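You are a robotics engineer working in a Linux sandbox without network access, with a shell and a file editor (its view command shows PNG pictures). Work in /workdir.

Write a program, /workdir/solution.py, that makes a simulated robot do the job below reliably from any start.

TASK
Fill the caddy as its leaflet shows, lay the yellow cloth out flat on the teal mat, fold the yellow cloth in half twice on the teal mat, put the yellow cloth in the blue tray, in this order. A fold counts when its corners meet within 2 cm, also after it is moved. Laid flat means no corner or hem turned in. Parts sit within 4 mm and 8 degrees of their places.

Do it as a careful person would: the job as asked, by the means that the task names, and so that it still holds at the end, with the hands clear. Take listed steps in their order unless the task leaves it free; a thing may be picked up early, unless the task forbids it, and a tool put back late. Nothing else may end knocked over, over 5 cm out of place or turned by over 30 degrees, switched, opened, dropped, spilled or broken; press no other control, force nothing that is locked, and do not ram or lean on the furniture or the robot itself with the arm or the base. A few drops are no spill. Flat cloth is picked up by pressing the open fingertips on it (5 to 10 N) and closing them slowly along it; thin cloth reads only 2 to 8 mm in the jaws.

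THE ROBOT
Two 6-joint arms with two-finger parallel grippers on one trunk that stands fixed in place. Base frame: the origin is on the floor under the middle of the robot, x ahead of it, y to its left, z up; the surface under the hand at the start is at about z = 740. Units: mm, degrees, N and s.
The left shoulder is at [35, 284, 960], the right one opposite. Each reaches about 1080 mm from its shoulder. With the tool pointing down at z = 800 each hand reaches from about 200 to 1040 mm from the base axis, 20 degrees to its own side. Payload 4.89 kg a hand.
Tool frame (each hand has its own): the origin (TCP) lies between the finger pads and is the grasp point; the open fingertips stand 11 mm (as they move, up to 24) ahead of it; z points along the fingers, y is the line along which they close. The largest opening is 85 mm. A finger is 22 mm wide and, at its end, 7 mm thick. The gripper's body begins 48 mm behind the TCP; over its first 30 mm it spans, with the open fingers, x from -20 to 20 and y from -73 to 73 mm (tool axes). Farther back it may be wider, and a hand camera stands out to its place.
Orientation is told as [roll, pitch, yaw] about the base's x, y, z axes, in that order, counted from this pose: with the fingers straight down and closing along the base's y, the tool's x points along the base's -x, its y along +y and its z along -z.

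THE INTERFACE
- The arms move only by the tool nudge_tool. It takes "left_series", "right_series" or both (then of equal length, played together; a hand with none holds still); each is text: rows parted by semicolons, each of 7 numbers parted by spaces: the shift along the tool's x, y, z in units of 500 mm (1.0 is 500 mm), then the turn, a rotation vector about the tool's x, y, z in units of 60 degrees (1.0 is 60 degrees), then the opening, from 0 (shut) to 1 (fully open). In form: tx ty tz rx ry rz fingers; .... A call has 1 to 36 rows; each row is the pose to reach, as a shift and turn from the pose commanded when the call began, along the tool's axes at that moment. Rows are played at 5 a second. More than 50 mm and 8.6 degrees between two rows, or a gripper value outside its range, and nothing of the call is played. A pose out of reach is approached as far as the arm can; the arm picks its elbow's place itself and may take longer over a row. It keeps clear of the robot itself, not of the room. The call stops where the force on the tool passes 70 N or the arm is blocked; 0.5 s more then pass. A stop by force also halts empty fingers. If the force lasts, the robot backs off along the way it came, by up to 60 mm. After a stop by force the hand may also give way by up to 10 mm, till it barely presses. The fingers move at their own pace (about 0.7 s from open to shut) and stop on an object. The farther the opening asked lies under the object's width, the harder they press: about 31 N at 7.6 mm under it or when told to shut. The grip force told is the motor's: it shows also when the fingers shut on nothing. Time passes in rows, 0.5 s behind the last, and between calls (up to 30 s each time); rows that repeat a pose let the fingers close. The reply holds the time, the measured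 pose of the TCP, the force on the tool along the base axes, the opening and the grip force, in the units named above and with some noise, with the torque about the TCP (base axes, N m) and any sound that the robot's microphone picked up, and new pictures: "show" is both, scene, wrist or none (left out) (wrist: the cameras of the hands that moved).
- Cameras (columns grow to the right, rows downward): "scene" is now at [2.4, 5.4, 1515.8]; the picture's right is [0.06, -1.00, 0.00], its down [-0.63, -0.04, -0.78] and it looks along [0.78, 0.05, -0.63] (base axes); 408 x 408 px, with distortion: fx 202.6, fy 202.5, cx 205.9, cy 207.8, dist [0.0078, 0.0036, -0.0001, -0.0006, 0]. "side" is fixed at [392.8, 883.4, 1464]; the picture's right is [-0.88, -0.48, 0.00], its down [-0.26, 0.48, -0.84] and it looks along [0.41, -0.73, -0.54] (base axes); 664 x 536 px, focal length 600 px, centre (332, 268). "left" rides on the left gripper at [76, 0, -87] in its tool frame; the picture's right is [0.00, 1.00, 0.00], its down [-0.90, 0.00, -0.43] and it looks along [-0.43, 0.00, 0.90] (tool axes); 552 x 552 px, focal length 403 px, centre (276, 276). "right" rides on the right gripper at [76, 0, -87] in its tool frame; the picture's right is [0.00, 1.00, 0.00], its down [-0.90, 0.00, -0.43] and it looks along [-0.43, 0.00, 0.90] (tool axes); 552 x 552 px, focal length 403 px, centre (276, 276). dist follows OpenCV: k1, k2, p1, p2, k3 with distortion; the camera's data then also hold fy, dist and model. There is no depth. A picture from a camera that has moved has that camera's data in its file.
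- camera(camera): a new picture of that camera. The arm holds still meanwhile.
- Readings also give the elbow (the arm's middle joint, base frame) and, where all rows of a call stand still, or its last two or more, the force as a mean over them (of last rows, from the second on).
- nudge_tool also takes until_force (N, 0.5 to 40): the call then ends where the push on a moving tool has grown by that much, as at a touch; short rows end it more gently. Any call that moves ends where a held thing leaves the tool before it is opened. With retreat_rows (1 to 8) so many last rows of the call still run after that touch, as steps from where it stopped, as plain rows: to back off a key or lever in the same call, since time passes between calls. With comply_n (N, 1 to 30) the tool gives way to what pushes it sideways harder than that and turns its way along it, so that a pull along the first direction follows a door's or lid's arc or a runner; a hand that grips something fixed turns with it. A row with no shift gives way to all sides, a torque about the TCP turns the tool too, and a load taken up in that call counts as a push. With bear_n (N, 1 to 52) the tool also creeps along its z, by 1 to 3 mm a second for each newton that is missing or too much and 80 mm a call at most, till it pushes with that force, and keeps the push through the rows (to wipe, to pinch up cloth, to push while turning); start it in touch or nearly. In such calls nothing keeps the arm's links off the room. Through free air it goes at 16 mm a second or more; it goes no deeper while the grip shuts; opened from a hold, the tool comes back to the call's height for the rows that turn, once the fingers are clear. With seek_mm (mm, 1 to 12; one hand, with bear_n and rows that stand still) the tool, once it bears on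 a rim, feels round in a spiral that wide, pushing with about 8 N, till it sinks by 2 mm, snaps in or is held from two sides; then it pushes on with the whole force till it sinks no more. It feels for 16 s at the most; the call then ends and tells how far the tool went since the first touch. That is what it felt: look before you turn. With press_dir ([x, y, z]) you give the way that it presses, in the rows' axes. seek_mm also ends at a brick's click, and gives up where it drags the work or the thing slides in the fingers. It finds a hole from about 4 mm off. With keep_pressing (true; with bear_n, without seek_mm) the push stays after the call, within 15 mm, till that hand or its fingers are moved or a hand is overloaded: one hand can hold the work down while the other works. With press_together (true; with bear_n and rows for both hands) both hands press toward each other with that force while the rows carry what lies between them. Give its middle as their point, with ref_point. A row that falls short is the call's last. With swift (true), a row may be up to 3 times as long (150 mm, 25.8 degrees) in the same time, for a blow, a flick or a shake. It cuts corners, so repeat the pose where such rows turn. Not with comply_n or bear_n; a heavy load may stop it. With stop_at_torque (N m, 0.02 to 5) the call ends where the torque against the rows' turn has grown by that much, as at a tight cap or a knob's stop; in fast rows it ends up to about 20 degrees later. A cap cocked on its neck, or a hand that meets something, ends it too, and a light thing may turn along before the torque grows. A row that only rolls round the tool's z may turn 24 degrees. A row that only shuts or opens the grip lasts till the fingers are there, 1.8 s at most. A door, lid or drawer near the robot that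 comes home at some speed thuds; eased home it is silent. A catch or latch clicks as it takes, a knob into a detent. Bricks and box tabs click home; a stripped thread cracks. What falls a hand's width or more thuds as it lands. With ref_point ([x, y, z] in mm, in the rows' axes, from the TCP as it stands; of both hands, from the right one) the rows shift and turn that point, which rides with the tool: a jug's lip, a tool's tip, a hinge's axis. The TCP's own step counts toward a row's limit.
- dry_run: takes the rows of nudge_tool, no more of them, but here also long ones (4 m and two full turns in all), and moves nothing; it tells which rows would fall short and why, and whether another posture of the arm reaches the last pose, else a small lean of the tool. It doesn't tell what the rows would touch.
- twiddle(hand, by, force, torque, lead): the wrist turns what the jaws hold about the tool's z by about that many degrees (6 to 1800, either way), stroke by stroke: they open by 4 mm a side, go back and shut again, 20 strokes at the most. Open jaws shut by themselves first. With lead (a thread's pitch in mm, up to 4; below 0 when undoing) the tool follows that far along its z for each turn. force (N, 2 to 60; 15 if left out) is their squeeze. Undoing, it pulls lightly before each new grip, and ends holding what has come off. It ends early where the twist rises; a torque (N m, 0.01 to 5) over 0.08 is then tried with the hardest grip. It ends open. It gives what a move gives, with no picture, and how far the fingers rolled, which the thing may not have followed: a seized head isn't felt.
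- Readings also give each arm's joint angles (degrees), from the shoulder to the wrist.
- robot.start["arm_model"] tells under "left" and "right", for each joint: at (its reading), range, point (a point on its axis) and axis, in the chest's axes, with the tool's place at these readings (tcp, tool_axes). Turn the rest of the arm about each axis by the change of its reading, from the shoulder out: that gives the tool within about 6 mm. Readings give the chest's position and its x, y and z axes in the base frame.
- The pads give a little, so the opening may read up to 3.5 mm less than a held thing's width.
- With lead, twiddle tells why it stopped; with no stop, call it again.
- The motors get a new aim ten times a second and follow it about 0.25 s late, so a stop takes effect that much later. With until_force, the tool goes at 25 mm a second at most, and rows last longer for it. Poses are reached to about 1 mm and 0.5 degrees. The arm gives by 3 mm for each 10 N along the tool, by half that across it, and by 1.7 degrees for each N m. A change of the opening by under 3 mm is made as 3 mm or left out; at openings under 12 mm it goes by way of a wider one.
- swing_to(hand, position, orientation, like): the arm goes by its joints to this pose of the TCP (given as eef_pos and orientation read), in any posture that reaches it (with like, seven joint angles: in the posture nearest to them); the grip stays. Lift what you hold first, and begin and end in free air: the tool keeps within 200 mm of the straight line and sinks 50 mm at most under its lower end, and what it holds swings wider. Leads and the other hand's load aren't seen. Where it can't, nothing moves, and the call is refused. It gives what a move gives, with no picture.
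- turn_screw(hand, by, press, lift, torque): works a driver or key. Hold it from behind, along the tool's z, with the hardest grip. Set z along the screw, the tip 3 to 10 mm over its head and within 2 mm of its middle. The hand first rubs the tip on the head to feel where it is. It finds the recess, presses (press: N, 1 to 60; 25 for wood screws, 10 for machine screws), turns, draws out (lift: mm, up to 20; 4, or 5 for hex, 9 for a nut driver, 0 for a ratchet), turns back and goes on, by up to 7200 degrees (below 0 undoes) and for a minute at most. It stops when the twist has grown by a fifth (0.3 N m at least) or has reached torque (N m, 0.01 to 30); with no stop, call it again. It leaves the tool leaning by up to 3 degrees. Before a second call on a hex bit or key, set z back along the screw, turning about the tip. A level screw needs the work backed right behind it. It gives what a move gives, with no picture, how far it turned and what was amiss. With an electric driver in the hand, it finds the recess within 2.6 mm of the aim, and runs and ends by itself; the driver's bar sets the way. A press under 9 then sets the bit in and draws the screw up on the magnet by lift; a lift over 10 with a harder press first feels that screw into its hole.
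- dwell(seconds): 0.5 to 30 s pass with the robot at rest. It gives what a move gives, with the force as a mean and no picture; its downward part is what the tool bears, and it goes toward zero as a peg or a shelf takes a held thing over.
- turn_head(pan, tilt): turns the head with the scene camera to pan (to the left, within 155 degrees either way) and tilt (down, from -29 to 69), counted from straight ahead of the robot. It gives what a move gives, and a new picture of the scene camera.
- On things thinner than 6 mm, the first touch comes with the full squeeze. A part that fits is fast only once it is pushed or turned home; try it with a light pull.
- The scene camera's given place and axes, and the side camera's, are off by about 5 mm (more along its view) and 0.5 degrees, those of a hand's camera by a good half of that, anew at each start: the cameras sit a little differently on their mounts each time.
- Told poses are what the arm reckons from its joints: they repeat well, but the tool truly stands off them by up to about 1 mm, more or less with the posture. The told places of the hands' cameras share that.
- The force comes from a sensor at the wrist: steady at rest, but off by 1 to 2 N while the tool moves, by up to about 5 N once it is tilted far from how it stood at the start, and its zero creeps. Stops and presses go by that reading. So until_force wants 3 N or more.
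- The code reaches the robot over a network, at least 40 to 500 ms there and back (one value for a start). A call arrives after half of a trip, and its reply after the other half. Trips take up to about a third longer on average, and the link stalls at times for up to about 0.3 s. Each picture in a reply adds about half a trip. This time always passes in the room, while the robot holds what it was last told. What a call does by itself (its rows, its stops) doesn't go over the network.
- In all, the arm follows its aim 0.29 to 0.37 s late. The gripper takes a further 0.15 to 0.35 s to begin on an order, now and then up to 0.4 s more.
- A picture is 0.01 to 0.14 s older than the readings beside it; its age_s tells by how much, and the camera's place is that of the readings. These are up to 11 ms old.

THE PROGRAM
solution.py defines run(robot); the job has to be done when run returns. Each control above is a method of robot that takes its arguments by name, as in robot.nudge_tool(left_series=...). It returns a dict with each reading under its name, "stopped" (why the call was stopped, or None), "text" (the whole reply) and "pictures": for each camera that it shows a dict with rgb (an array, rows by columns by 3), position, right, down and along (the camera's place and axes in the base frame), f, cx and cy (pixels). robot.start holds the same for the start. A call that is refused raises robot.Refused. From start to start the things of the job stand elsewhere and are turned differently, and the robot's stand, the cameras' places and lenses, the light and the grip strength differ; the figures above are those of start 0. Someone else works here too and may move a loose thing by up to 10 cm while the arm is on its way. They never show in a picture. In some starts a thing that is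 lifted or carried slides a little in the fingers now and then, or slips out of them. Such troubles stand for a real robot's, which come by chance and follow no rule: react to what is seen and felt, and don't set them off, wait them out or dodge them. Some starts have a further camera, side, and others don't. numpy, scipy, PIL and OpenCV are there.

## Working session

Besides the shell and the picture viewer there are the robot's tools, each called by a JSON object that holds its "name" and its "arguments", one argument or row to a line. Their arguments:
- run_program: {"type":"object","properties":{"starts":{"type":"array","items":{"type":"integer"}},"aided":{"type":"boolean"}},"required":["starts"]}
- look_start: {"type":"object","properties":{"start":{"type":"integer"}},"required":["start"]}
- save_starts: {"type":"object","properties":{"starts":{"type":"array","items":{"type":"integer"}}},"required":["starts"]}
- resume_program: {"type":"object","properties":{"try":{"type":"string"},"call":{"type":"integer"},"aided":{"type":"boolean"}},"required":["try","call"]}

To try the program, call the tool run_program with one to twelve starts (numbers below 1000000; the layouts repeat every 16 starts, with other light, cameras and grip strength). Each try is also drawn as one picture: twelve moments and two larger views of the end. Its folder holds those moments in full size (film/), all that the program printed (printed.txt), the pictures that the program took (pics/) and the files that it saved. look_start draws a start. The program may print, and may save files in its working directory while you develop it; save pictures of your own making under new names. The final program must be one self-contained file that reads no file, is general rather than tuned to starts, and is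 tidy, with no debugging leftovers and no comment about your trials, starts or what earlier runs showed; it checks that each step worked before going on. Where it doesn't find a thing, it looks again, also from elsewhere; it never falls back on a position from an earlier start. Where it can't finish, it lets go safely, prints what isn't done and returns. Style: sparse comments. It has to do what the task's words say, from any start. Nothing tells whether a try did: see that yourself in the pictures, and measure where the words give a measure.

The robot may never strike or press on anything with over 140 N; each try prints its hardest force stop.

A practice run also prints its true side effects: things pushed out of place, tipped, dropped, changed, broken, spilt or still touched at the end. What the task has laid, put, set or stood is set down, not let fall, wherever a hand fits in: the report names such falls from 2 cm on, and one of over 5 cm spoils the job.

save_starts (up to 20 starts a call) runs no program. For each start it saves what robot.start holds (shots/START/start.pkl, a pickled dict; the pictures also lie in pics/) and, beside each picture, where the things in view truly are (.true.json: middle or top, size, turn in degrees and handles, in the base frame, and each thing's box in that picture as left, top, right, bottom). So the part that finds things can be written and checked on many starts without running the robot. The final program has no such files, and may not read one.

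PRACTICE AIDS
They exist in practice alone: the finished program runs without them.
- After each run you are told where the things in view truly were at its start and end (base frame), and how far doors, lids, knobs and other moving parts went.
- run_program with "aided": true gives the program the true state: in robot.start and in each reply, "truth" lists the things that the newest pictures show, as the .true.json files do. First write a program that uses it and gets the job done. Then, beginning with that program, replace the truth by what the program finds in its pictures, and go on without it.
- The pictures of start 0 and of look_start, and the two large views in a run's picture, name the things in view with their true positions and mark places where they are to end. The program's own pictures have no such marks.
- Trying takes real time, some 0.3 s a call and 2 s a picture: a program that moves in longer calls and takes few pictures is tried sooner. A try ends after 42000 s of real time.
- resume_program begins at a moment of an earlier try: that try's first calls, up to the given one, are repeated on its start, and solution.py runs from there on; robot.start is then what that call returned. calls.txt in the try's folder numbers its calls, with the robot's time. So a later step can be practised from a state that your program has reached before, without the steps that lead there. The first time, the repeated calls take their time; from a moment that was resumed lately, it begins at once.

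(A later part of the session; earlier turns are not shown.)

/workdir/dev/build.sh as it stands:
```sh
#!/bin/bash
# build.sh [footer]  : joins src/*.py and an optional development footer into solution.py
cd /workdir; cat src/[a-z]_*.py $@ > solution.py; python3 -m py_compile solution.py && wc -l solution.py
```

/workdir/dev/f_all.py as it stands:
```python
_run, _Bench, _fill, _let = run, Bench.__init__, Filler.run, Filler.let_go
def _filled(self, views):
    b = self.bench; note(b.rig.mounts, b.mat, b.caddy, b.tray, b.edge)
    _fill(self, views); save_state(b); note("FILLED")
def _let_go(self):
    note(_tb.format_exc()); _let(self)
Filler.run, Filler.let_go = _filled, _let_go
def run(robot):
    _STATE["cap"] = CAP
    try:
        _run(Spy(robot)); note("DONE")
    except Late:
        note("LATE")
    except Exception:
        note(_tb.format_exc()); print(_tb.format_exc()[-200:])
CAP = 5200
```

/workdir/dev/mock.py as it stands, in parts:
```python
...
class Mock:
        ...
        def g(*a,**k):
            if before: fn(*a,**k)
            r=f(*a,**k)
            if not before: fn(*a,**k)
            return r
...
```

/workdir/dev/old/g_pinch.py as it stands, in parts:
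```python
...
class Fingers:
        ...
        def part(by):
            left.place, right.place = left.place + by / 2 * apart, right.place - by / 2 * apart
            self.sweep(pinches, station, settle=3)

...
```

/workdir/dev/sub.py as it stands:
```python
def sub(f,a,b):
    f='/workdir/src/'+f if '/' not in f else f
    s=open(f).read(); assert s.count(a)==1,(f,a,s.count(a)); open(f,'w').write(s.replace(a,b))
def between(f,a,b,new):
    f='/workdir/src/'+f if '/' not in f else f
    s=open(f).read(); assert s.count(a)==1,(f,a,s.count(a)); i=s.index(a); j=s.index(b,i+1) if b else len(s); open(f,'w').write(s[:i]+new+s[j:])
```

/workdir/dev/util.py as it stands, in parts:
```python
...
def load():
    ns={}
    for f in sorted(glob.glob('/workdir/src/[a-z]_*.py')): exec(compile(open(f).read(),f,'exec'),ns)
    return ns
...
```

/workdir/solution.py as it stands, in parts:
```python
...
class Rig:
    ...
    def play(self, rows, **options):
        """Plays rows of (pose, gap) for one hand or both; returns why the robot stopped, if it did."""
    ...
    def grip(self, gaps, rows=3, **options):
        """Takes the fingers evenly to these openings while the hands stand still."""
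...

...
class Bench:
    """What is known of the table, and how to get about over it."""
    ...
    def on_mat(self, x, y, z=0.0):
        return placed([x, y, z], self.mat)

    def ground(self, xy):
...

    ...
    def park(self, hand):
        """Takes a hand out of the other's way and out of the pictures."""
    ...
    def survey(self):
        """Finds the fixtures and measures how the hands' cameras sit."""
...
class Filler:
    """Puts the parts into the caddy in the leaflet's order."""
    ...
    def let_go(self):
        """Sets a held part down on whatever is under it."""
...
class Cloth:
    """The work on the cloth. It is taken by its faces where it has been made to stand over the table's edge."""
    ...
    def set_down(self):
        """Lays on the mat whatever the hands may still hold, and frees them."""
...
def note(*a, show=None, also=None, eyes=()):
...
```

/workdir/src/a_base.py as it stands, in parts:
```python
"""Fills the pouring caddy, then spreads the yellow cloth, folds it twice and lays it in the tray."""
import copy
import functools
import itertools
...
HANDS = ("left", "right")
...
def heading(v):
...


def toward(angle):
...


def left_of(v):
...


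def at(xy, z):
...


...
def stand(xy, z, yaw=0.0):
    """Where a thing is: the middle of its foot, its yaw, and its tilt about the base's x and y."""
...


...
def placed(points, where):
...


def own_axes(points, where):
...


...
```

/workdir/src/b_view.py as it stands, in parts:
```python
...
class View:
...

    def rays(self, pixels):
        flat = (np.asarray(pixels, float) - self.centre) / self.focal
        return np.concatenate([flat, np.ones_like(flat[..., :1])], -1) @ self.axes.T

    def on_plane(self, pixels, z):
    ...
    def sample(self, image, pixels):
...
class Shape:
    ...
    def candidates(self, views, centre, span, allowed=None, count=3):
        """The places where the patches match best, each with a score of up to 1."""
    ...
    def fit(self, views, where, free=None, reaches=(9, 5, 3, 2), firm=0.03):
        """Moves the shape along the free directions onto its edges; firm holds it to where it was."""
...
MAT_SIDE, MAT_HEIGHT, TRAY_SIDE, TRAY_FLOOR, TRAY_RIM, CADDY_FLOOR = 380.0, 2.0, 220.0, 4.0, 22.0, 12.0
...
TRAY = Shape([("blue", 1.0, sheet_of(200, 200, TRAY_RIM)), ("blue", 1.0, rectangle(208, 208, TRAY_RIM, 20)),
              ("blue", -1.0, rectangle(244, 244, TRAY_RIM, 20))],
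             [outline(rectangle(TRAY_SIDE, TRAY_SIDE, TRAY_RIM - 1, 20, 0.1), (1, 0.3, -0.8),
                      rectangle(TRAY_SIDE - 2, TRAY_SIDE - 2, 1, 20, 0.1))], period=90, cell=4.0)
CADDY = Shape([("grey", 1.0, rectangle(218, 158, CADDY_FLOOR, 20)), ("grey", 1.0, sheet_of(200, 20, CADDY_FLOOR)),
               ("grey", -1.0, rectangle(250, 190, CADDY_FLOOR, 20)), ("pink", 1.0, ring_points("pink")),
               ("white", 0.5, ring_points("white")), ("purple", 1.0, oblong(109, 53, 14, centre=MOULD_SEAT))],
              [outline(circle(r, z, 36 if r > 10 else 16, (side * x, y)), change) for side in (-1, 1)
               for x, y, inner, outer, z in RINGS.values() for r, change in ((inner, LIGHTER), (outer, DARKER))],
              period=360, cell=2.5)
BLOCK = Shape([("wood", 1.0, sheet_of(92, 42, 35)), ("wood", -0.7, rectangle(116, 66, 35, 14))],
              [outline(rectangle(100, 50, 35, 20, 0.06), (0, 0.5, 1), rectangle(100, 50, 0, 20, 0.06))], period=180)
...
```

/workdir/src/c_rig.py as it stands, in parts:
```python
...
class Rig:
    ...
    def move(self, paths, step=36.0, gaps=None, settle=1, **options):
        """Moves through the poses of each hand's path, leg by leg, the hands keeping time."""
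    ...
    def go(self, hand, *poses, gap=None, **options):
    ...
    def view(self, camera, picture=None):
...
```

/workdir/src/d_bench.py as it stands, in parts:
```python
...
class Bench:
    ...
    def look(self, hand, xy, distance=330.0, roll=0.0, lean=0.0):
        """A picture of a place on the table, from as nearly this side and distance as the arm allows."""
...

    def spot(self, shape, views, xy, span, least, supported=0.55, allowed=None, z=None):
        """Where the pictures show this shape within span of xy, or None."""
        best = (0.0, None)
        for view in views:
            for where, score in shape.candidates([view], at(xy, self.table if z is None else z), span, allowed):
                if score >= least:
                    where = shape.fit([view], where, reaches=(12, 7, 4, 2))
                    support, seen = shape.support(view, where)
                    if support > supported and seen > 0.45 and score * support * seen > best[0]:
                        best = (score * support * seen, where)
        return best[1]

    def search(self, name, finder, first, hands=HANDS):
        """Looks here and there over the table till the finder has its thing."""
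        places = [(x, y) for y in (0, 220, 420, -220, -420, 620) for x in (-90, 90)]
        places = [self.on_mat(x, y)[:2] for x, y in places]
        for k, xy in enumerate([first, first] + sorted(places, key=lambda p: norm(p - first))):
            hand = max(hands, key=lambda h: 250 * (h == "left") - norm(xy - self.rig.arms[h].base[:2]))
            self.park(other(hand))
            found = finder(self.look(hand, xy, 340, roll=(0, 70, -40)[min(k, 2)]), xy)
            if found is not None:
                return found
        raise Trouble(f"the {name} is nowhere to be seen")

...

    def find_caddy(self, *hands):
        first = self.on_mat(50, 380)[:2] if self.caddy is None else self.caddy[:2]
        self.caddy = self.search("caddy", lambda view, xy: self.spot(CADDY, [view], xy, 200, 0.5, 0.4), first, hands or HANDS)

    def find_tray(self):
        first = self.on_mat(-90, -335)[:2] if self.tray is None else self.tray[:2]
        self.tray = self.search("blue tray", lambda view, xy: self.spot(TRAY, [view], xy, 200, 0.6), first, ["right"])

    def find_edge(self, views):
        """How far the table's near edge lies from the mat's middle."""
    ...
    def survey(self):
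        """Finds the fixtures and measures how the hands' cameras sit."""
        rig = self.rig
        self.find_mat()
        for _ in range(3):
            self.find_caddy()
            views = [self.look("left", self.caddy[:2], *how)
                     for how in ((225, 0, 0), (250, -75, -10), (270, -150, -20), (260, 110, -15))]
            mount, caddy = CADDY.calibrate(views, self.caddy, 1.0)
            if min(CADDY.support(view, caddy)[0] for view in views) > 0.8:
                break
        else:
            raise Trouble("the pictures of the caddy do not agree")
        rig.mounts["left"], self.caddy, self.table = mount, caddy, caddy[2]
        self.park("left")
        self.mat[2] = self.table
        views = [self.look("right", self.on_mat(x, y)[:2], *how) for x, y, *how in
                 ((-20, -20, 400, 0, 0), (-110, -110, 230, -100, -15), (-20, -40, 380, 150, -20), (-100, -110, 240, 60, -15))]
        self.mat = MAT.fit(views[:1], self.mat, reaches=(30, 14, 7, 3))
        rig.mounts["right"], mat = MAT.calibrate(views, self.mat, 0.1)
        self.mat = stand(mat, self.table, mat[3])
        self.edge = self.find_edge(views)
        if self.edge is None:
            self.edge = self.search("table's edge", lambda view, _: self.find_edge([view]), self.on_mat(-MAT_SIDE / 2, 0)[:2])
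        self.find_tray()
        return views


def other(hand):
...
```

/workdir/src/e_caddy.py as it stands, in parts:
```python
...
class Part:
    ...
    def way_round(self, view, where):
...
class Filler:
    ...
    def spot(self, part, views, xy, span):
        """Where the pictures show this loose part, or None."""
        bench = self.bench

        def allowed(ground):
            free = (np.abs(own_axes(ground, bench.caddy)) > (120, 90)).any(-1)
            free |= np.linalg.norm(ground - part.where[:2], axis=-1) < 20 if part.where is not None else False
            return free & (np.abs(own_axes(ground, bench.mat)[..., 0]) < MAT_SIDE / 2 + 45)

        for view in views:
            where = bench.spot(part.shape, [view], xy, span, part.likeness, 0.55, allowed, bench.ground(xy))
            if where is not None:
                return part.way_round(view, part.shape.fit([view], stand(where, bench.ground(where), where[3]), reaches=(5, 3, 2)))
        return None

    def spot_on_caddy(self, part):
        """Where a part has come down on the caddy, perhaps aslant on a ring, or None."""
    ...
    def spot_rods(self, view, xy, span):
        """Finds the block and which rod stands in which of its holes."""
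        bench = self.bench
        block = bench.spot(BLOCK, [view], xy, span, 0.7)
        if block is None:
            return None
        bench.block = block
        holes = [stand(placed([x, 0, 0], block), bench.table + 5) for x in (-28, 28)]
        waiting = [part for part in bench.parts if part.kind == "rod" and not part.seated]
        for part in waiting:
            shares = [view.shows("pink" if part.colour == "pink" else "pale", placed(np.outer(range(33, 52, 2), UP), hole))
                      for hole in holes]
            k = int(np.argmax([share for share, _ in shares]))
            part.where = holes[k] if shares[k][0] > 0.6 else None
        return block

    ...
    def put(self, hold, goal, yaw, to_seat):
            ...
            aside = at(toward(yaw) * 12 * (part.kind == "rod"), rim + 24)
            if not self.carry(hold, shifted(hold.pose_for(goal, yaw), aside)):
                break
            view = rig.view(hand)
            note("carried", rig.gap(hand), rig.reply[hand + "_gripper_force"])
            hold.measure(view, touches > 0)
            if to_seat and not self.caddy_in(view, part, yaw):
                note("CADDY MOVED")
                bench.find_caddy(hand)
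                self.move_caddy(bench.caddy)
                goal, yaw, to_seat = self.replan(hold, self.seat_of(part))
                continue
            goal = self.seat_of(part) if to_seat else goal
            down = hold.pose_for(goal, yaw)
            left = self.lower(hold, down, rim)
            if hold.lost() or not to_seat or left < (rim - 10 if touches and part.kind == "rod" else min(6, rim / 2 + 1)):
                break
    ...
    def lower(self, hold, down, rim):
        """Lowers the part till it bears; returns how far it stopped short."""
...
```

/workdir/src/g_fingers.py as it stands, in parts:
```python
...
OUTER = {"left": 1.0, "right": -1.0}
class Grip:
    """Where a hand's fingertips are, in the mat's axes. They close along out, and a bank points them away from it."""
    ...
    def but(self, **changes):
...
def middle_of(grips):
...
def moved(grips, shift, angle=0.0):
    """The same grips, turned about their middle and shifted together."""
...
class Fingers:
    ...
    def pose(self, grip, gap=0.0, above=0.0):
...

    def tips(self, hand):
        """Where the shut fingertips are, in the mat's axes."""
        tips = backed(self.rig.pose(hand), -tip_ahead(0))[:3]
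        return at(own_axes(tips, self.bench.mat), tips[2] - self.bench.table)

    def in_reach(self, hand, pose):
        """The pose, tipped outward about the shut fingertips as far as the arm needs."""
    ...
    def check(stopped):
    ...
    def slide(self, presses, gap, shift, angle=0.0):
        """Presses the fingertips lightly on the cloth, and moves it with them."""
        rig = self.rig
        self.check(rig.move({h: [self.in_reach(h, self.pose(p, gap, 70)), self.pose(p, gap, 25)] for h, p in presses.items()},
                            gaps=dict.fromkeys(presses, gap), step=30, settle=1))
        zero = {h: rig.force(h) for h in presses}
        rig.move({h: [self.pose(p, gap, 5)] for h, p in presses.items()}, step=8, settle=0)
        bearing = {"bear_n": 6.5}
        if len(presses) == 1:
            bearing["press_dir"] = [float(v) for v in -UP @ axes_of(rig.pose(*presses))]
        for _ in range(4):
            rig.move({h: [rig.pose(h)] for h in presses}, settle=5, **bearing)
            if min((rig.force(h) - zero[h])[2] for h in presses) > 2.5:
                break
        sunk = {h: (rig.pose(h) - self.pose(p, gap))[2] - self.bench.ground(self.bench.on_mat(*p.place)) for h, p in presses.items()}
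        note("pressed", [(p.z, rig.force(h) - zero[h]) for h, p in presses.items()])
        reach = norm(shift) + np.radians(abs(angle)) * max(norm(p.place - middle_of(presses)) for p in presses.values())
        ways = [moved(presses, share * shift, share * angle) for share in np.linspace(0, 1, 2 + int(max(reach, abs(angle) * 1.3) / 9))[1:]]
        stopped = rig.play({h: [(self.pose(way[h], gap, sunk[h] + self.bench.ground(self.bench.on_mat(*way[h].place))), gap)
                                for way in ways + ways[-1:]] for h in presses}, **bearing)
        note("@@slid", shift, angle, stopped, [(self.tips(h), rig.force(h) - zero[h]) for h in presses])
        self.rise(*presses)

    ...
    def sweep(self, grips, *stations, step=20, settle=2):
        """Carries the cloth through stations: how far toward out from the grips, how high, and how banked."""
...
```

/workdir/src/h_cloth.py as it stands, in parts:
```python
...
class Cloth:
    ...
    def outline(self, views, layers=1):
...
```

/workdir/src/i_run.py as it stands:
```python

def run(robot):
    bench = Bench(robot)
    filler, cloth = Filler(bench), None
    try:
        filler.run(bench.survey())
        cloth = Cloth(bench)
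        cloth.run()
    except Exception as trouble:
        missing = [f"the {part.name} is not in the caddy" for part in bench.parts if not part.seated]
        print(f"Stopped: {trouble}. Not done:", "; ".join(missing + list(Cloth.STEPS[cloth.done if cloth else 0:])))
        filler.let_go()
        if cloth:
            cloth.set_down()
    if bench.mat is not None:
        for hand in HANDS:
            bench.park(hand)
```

```bash
cd /workdir && PYTHONPATH=dev python3 - <<'E'
from sub import *
sub('g_fingers.py','''        stopped = rig.play({h: [(self.pose(way[h], gap, sunk[h] + self.bench.ground(self.bench.on_mat(*way[h].place))), gap)
                                for way in ways + ways[-1:]] for h in presses}, **bearing)
        note("@@slid", shift, angle, stopped,''','''        rig.play({h: [(self.pose(way[h], gap, sunk[h] + self.ground(way[h])), gap) for way in ways + ways[-1:]]
                  for h in presses}, **bearing)
        note("@@slid", shift, angle, rig.reply["stopped"],''')
sub('g_fingers.py','- self.bench.ground(self.bench.on_mat(*p.place)) for h, p','- self.ground(p) for h, p')
sub('g_fingers.py','''    def tips(self, hand):''','''    def ground(self, grip):
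        return self.bench.ground(self.bench.on_mat(*grip.place))

    def tips(self, hand):''')
open('src/i_run.py','w').write('''

def run(robot):
    bench = Bench(robot)
    filler, cloth = Filler(bench), None
    try:
        filler.run(bench.survey())
        cloth = Cloth(bench)
        cloth.run()
    except Exception as trouble:
        missing = [f"the {part.name} is not in the caddy" for part in bench.parts if not part.seated]
        print(f"Stopped: {trouble}. Not done:", "; ".join(missing + list(Cloth.STEPS[cloth.done if cloth else 0:])))
        with contextlib.suppress(Trouble):
            filler.let_go()
            if cloth:
                cloth.set_down()
    for hand in HANDS if bench.mat is not None else ():
        with contextlib.suppress(Trouble):
            bench.park(hand)
''')
sub('a_base.py','import copy\n','import contextlib\nimport copy\n')
E
cat > dev/clean.py <<'E'
import ast,glob,re
s=''.join(open(f).read() for f in sorted(glob.glob('/workdir/src/[a-z]_*.py')))
t=ast.parse(s); L=s.split('\n'); kill=set()
for n in ast.walk(t):
    if isinstance(n,ast.Expr) and isinstance(n.value,ast.Call) and getattr(n.value.func,'id','')=='note': kill|=set(range(n.lineno-1,n.end_lineno))
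s='\n'.join(l for i,l in enumerate(L) if i not in kill); s=re.sub(r'\n{4,}','\n\n\n',s)
open('/workdir/solution.py','w').write(s); t=ast.parse(s)
print(len(s.split('\n')),'lines; longest',max(map(len,s.split('\n'))),'; >130:',sum(len(l)>130 for l in s.split('\n')))
for f in ast.walk(t):
    if isinstance(f,ast.FunctionDef):
        st={n.id for n in ast.walk(f) if isinstance(n,ast.Name) and isinstance(n.ctx,ast.Store)}|{a.arg for a in f.args.args}|{h.name for h in ast.walk(f) if isinstance(h,ast.ExceptHandler) and h.name}
        ld={n.id for n in ast.walk(f) if isinstance(n,ast.Name) and isinstance(n.ctx,ast.Load)}
        u=st-ld-{'_','self'}
        if u: print('unused in',f.name,u)
names=[n.name for n in ast.walk(t) if isinstance(n,(ast.FunctionDef,ast.ClassDef))]+[x.id for n in t.body if isinstance(n,ast.Assign) for g in n.targets for x in ast.walk(g) if isinstance(x,ast.Name)]
names+=[n.attr for n in ast.walk(t) if isinstance(n,ast.Attribute) and isinstance(n.ctx,ast.Store)]
print('never used:',{n for n in names if len(re.findall(r'\b'+n+r'\b',s))<2 and not n.startswith('__')}, 'note' in re.findall(r'\bnote\b(?=\()',s))
E
python3 dev/clean.py; awk 'length>130{print FILENAME": "FNR": "length}' solution.py | wc -l
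```

```text
1899 lines; longest 142 ; >130: 10
unused in run {'setback'}
unused in spread {'setback'}
never used: {'on_plane'} False
10
```

```bash
cd /workdir && sed -i "s|^s='\\\\n'.join(l for i,l in enumerate(L) if i not in kill);|s='\\\\n'.join(l for i,l in enumerate(L) if i not in kill).replace('except Setback as setback:','except Setback:');|" dev/clean.py && PYTHONPATH=dev python3 - <<'E'
from sub import *
between('b_view.py','    def on_plane(self, pixels, z):','    def sample(self','')
E
grep -n "\.rays(" src/*.py; python3 dev/clean.py; awk 'length>125{print FNR": "$0}' solution.py
```

```text
1895 lines; longest 142 ; >130: 10
never used: {'rays'} False
738:         self.caddy = self.search("caddy", lambda view, xy: self.spot(CADDY, [view], xy, 200, 0.5, 0.4), first, hands or HANDS)
754:                 if k > 5 and shown[:k + 8].all() and not row[k:k + 8].any() and own_axes(view.place, self.mat)[0] > steps[k] + 5:
775:                  ((-20, -20, 400, 0, 0), (-110, -110, 230, -100, -15), (-20, -40, 380, 150, -20), (-100, -110, 240, 60, -15))]
781:             self.edge = self.search("table's edge", lambda view, _: self.find_edge([view]), self.on_mat(-MAT_SIDE / 2, 0)[:2])
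867:         free = [(0.1 if touched else 8) * Z, (5 if twist else 1) * ahead, 0.7 * aside, (2 if touched else 0.7) * swing, 2 * sway]
921:                 return part.way_round(view, part.shape.fit([view], stand(where, bench.ground(where), where[3]), reaches=(5, 3, 2)))
968:             where = self.spot_on_caddy(part) if (np.abs(own_axes(first, bench.caddy)) < (170, 140)).all() and part.where is not None else None
1129:         """Where the part can be set down as it is held, in its seat or else on the mat: the goal, the yaw, and which it is."""
1393:         self.check(rig.go(hand, self.in_reach(hand, self.pose(grip, gap, 60)), self.pose(grip, gap, 22), gap=gap, step=18, settle=3))
1412:         self.check(rig.move({h: [self.in_reach(h, self.pose(p, gap, 70)), self.pose(p, gap, 25)] for h, p in presses.items()},
1425:         ways = [moved(presses, share * shift, share * angle) for share in np.linspace(0, 1, 2 + int(max(reach, abs(angle) * 1.3) / 9))[1:]]
1601:         fingers.sweep({"right": grip.but(out=heading(away), lean=0.0, side=np.sign(toward(grip.out + 90 * grip.side) @ left_of(away)))},
1716:             rig.move({h: [fingers.in_reach(h, fingers.pose(grips[h], 0, z)) for z in (fingers.tips(h)[2], 15)] for h in holding}, step=20)
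1806:         grips = moved({h: g.but(z=MAT_HEIGHT + thickness) for h, g in grips.items()}, (near + self.DEPTH, self.lane) - middle_of(grips))
1809:         fingers.sweep(grips, (front, hang - 35, 0), (-60, hang - 35, -5), (-rest - 28, rest + 8, -5), (-rest + 25, rest - 4, -8),
1818:         angle = heading(lower["left"] - lower["right"]) - heading(sum(OUTER[h] * (g.place + offsets[h]) for h, g in grips.items()))
1836:         presses = {hand: Grip(goal + (behind, 0), self.TOP, -1, 90, lean) for hand, behind, lean in ((near, 50, 8), (other(near), 262, 0))}
1860:         if np.abs(own_axes(placed(np.c_[outline.points, 0 * outline.points[:, 0]], bench.mat), bench.tray)).max() > TRAY_SIDE / 2 + 4:
```

```bash
cd /workdir && PYTHONPATH=dev python3 - <<'E'
from sub import *
between('b_view.py','    def rays(self, pixels):','    def sample(self','')
sub('d_bench.py','''        self.caddy = self.search("caddy", lambda view, xy: self.spot(CADDY, [view], xy, 200, 0.5, 0.4), first, hands or HANDS)''','''        self.caddy = self.search("caddy", lambda view, xy: self.spot(CADDY, view, xy, 200, 0.5, 0.4), first, hands)''')
sub('d_bench.py','def find_caddy(self, *hands):','def find_caddy(self, hands=HANDS):')
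sub('e_caddy.py','bench.find_caddy(hand)','bench.find_caddy([hand])')
sub('d_bench.py','self.spot(TRAY, [view], xy','self.spot(TRAY, view, xy')
between('d_bench.py','    def spot(self, shape, views,','    def search(self','''    def spot(self, shape, view, xy, span, least, supported=0.55, allowed=None, z=None):
        """Where the picture shows this shape within span of xy, or None."""
        best = (0.0, None)
        for where, score in shape.candidates([view], at(xy, self.table if z is None else z), span, allowed):
            if score >= least:
                where = shape.fit([view], where, reaches=(12, 7, 4, 2))
                support, seen = shape.support(view, where)
                if support > supported and seen > 0.45 and score * support * seen > best[0]:
                    best = (score * support * seen, where)
        return best[1]

''')
sub('e_caddy.py','bench.spot(part.shape, [view], xy','bench.spot(part.shape, view, xy')
sub('e_caddy.py','bench.spot(BLOCK, [view], xy','bench.spot(BLOCK, view, xy')
sub('d_bench.py','''                if k > 5 and shown[:k + 8].all() and not row[k:k + 8].any() and own_axes(view.place, self.mat)[0] > steps[k] + 5:
''','''                from_above = own_axes(view.place, self.mat)[0] > steps[k] + 5
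                if k > 5 and from_above and shown[:k + 8].all() and not row[k:k + 8].any():
''')
sub('d_bench.py','''        views = [self.look("right", self.on_mat(x, y)[:2], *how) for x, y, *how in
                 ((-20, -20, 400, 0, 0), (-110, -110, 230, -100, -15), (-20, -40, 380, 150, -20), (-100, -110, 240, 60, -15))]
''','''        views = [self.look("right", self.on_mat(x, y)[:2], *how)
                 for x, y, *how in ((-20, -20, 400, 0, 0), (-110, -110, 230, -100, -15),
                                    (-20, -40, 380, 150, -20), (-100, -110, 240, 60, -15))]
''')
sub('d_bench.py','''            self.edge = self.search("table's edge", lambda view, _: self.find_edge([view]), self.on_mat(-MAT_SIDE / 2, 0)[:2])
''','''            first = self.on_mat(-MAT_SIDE / 2, 0)[:2]
            self.edge = self.search("table's edge", lambda view, _: self.find_edge([view]), first)
''')
sub('e_caddy.py','''        free = [(0.1 if touched else 8) * Z, (5 if twist else 1) * ahead, 0.7 * aside, (2 if touched else 0.7) * swing, 2 * sway]
''','''        free = [(0.1 if touched else 8) * Z, (5 if twist else 1) * ahead, 0.7 * aside,
                (2 if touched else 0.7) * swing, 2 * sway]
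''')
sub('e_caddy.py','''                return part.way_round(view, part.shape.fit([view], stand(where, bench.ground(where), where[3]), reaches=(5, 3, 2)))
''','''                where = stand(where, bench.ground(where), where[3])
                return part.way_round(view, part.shape.fit([view], where, reaches=(5, 3, 2)))
''')
sub('e_caddy.py','''            where = self.spot_on_caddy(part) if (np.abs(own_axes(first, bench.caddy)) < (170, 140)).all() and part.where is not None else None
''','''            by_caddy = part.where is not None and (np.abs(own_axes(first, bench.caddy)) < (170, 140)).all()
            where = self.spot_on_caddy(part) if by_caddy else None
''')
sub('e_caddy.py','''"""Where the part can be set down as it is held, in its seat or else on the mat: the goal, the yaw, and which it is."""''','''"""Where the part can be set down as it is held: the goal, the yaw, and whether that is its seat."""''')
sub('g_fingers.py','''        self.check(rig.go(hand, self.in_reach(hand, self.pose(grip, gap, 60)), self.pose(grip, gap, 22), gap=gap, step=18, settle=3))
''','''        self.check(rig.go(hand, self.in_reach(hand, self.pose(grip, gap, 60)), self.pose(grip, gap, 22),
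                          gap=gap, step=18, settle=3))
''')
sub('g_fingers.py','''        self.check(rig.move({h: [self.in_reach(h, self.pose(p, gap, 70)), self.pose(p, gap, 25)] for h, p in presses.items()},
                            gaps=dict.fromkeys(presses, gap), step=30, settle=1))
''','''        above = {h: [self.in_reach(h, self.pose(p, gap, 70)), self.pose(p, gap, 25)] for h, p in presses.items()}
        self.check(rig.move(above, gaps=dict.fromkeys(presses, gap), step=30, settle=1))
''')
sub('g_fingers.py','''        ways = [moved(presses, share * shift, share * angle) for share in np.linspace(0, 1, 2 + int(max(reach, abs(angle) * 1.3) / 9))[1:]]
''','''        shares = np.linspace(0, 1, 2 + int(max(reach, abs(angle) * 1.3) / 9))[1:]
        ways = [moved(presses, share * shift, share * angle) for share in shares]
''')
sub('h_cloth.py','''        fingers.sweep({"right": grip.but(out=heading(away), lean=0.0, side=np.sign(toward(grip.out + 90 * grip.side) @ left_of(away)))},
                      (30, 200, 0), (70, 410, 0), step=28, settle=0)
''','''        grip = grip.but(out=heading(away), lean=0.0, side=np.sign(toward(grip.out + 90 * grip.side) @ left_of(away)))
        fingers.sweep({"right": grip}, (30, 200, 0), (70, 410, 0), step=28, settle=0)
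''')
sub('h_cloth.py','''            rig.move({h: [fingers.in_reach(h, fingers.pose(grips[h], 0, z)) for z in (fingers.tips(h)[2], 15)] for h in holding}, step=20)
''','''            rig.move({h: [fingers.in_reach(h, fingers.pose(grips[h], 0, z)) for z in (fingers.tips(h)[2], 15)]
                      for h in holding}, step=20)
''')
sub('h_cloth.py','''        grips = moved({h: g.but(z=MAT_HEIGHT + thickness) for h, g in grips.items()}, (near + self.DEPTH, self.lane) - middle_of(grips))
''','''        grips = {hand: grip.but(z=MAT_HEIGHT + thickness) for hand, grip in grips.items()}
        grips = moved(grips, (near + self.DEPTH, self.lane) - middle_of(grips))
''')
sub('h_cloth.py','''        fingers.sweep(grips, (front, hang - 35, 0), (-60, hang - 35, -5), (-rest - 28, rest + 8, -5), (-rest + 25, rest - 4, -8),
                      step=16, settle=3)
''','''        fingers.sweep(grips, (front, hang - 35, 0), (-60, hang - 35, -5), (-rest - 28, rest + 8, -5),
                      (-rest + 25, rest - 4, -8), step=16, settle=3)
''')
sub('h_cloth.py','''        angle = heading(lower["left"] - lower["right"]) - heading(sum(OUTER[h] * (g.place + offsets[h]) for h, g in grips.items()))
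''','''        upper = {hand: grip.place + offsets[hand] for hand, grip in grips.items()}
        angle = heading(lower["left"] - lower["right"]) - heading(upper["left"] - upper["right"])
''')
sub('h_cloth.py','''        presses = {hand: Grip(goal + (behind, 0), self.TOP, -1, 90, lean) for hand, behind, lean in ((near, 50, 8), (other(near), 262, 0))}
''','''        presses = {near: Grip(goal + (50, 0), self.TOP, -1, 90, 8), other(near): Grip(goal + (262, 0), self.TOP, -1, 90)}
''')
sub('h_cloth.py','''        if np.abs(own_axes(placed(np.c_[outline.points, 0 * outline.points[:, 0]], bench.mat), bench.tray)).max() > TRAY_SIDE / 2 + 4:
''','''        rim = placed(np.c_[outline.points, np.zeros(len(outline.points))], bench.mat)
        if np.abs(own_axes(rim, bench.tray)).max() > TRAY_SIDE / 2 + 4:
''')
E
python3 dev/clean.py; cd dev && timeout 550 python3 mock.py 0,6,11 2>&1 | tail -8 | cut -c1-200
```

```text
1902 lines; longest 125 ; >130: 0
never used: set() False
    roomright put_away:394/slip_out:204 7
slide [-48.   0.] 0; slide [-64.   0.] 0; slide [-60.   0.] 0; see 90 240; slide [-91.  -0.] 0; see 114 301; slide [-30.  12.] 90; see 139 369; slide [0. 0.] 180; slide [-92.   0.] 0; slide [-8. -0.] 
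start 11 -200.0 ok 191 509 6
    hands y_flat:293/take_hem:226/slide_hem:177/slide_to:184/slide:130 28
    hands flat:293/take_hem:208/hem_at_edge:189/watch_edge:84/watch:78 28
    hands fold:333/take_hem:208/hem_at_edge:189/watch_edge:84/watch:78 34
    roomleft fold_again:375/fold:355/sweep:175 6
    roomright put_away:394/slip_out:204 7
```

```bash
cd /workdir && echo "CAP = 30000" > dev/cap.txt && sed -i 's/^CAP = .*/CAP = 30000/' dev/f_all.py && rm dev/cap.txt && dev/build.sh dev/f_common.py dev/f_all.py && cp solution.py dev/old/sol_047.py
```

```text
2041 solution.py
```

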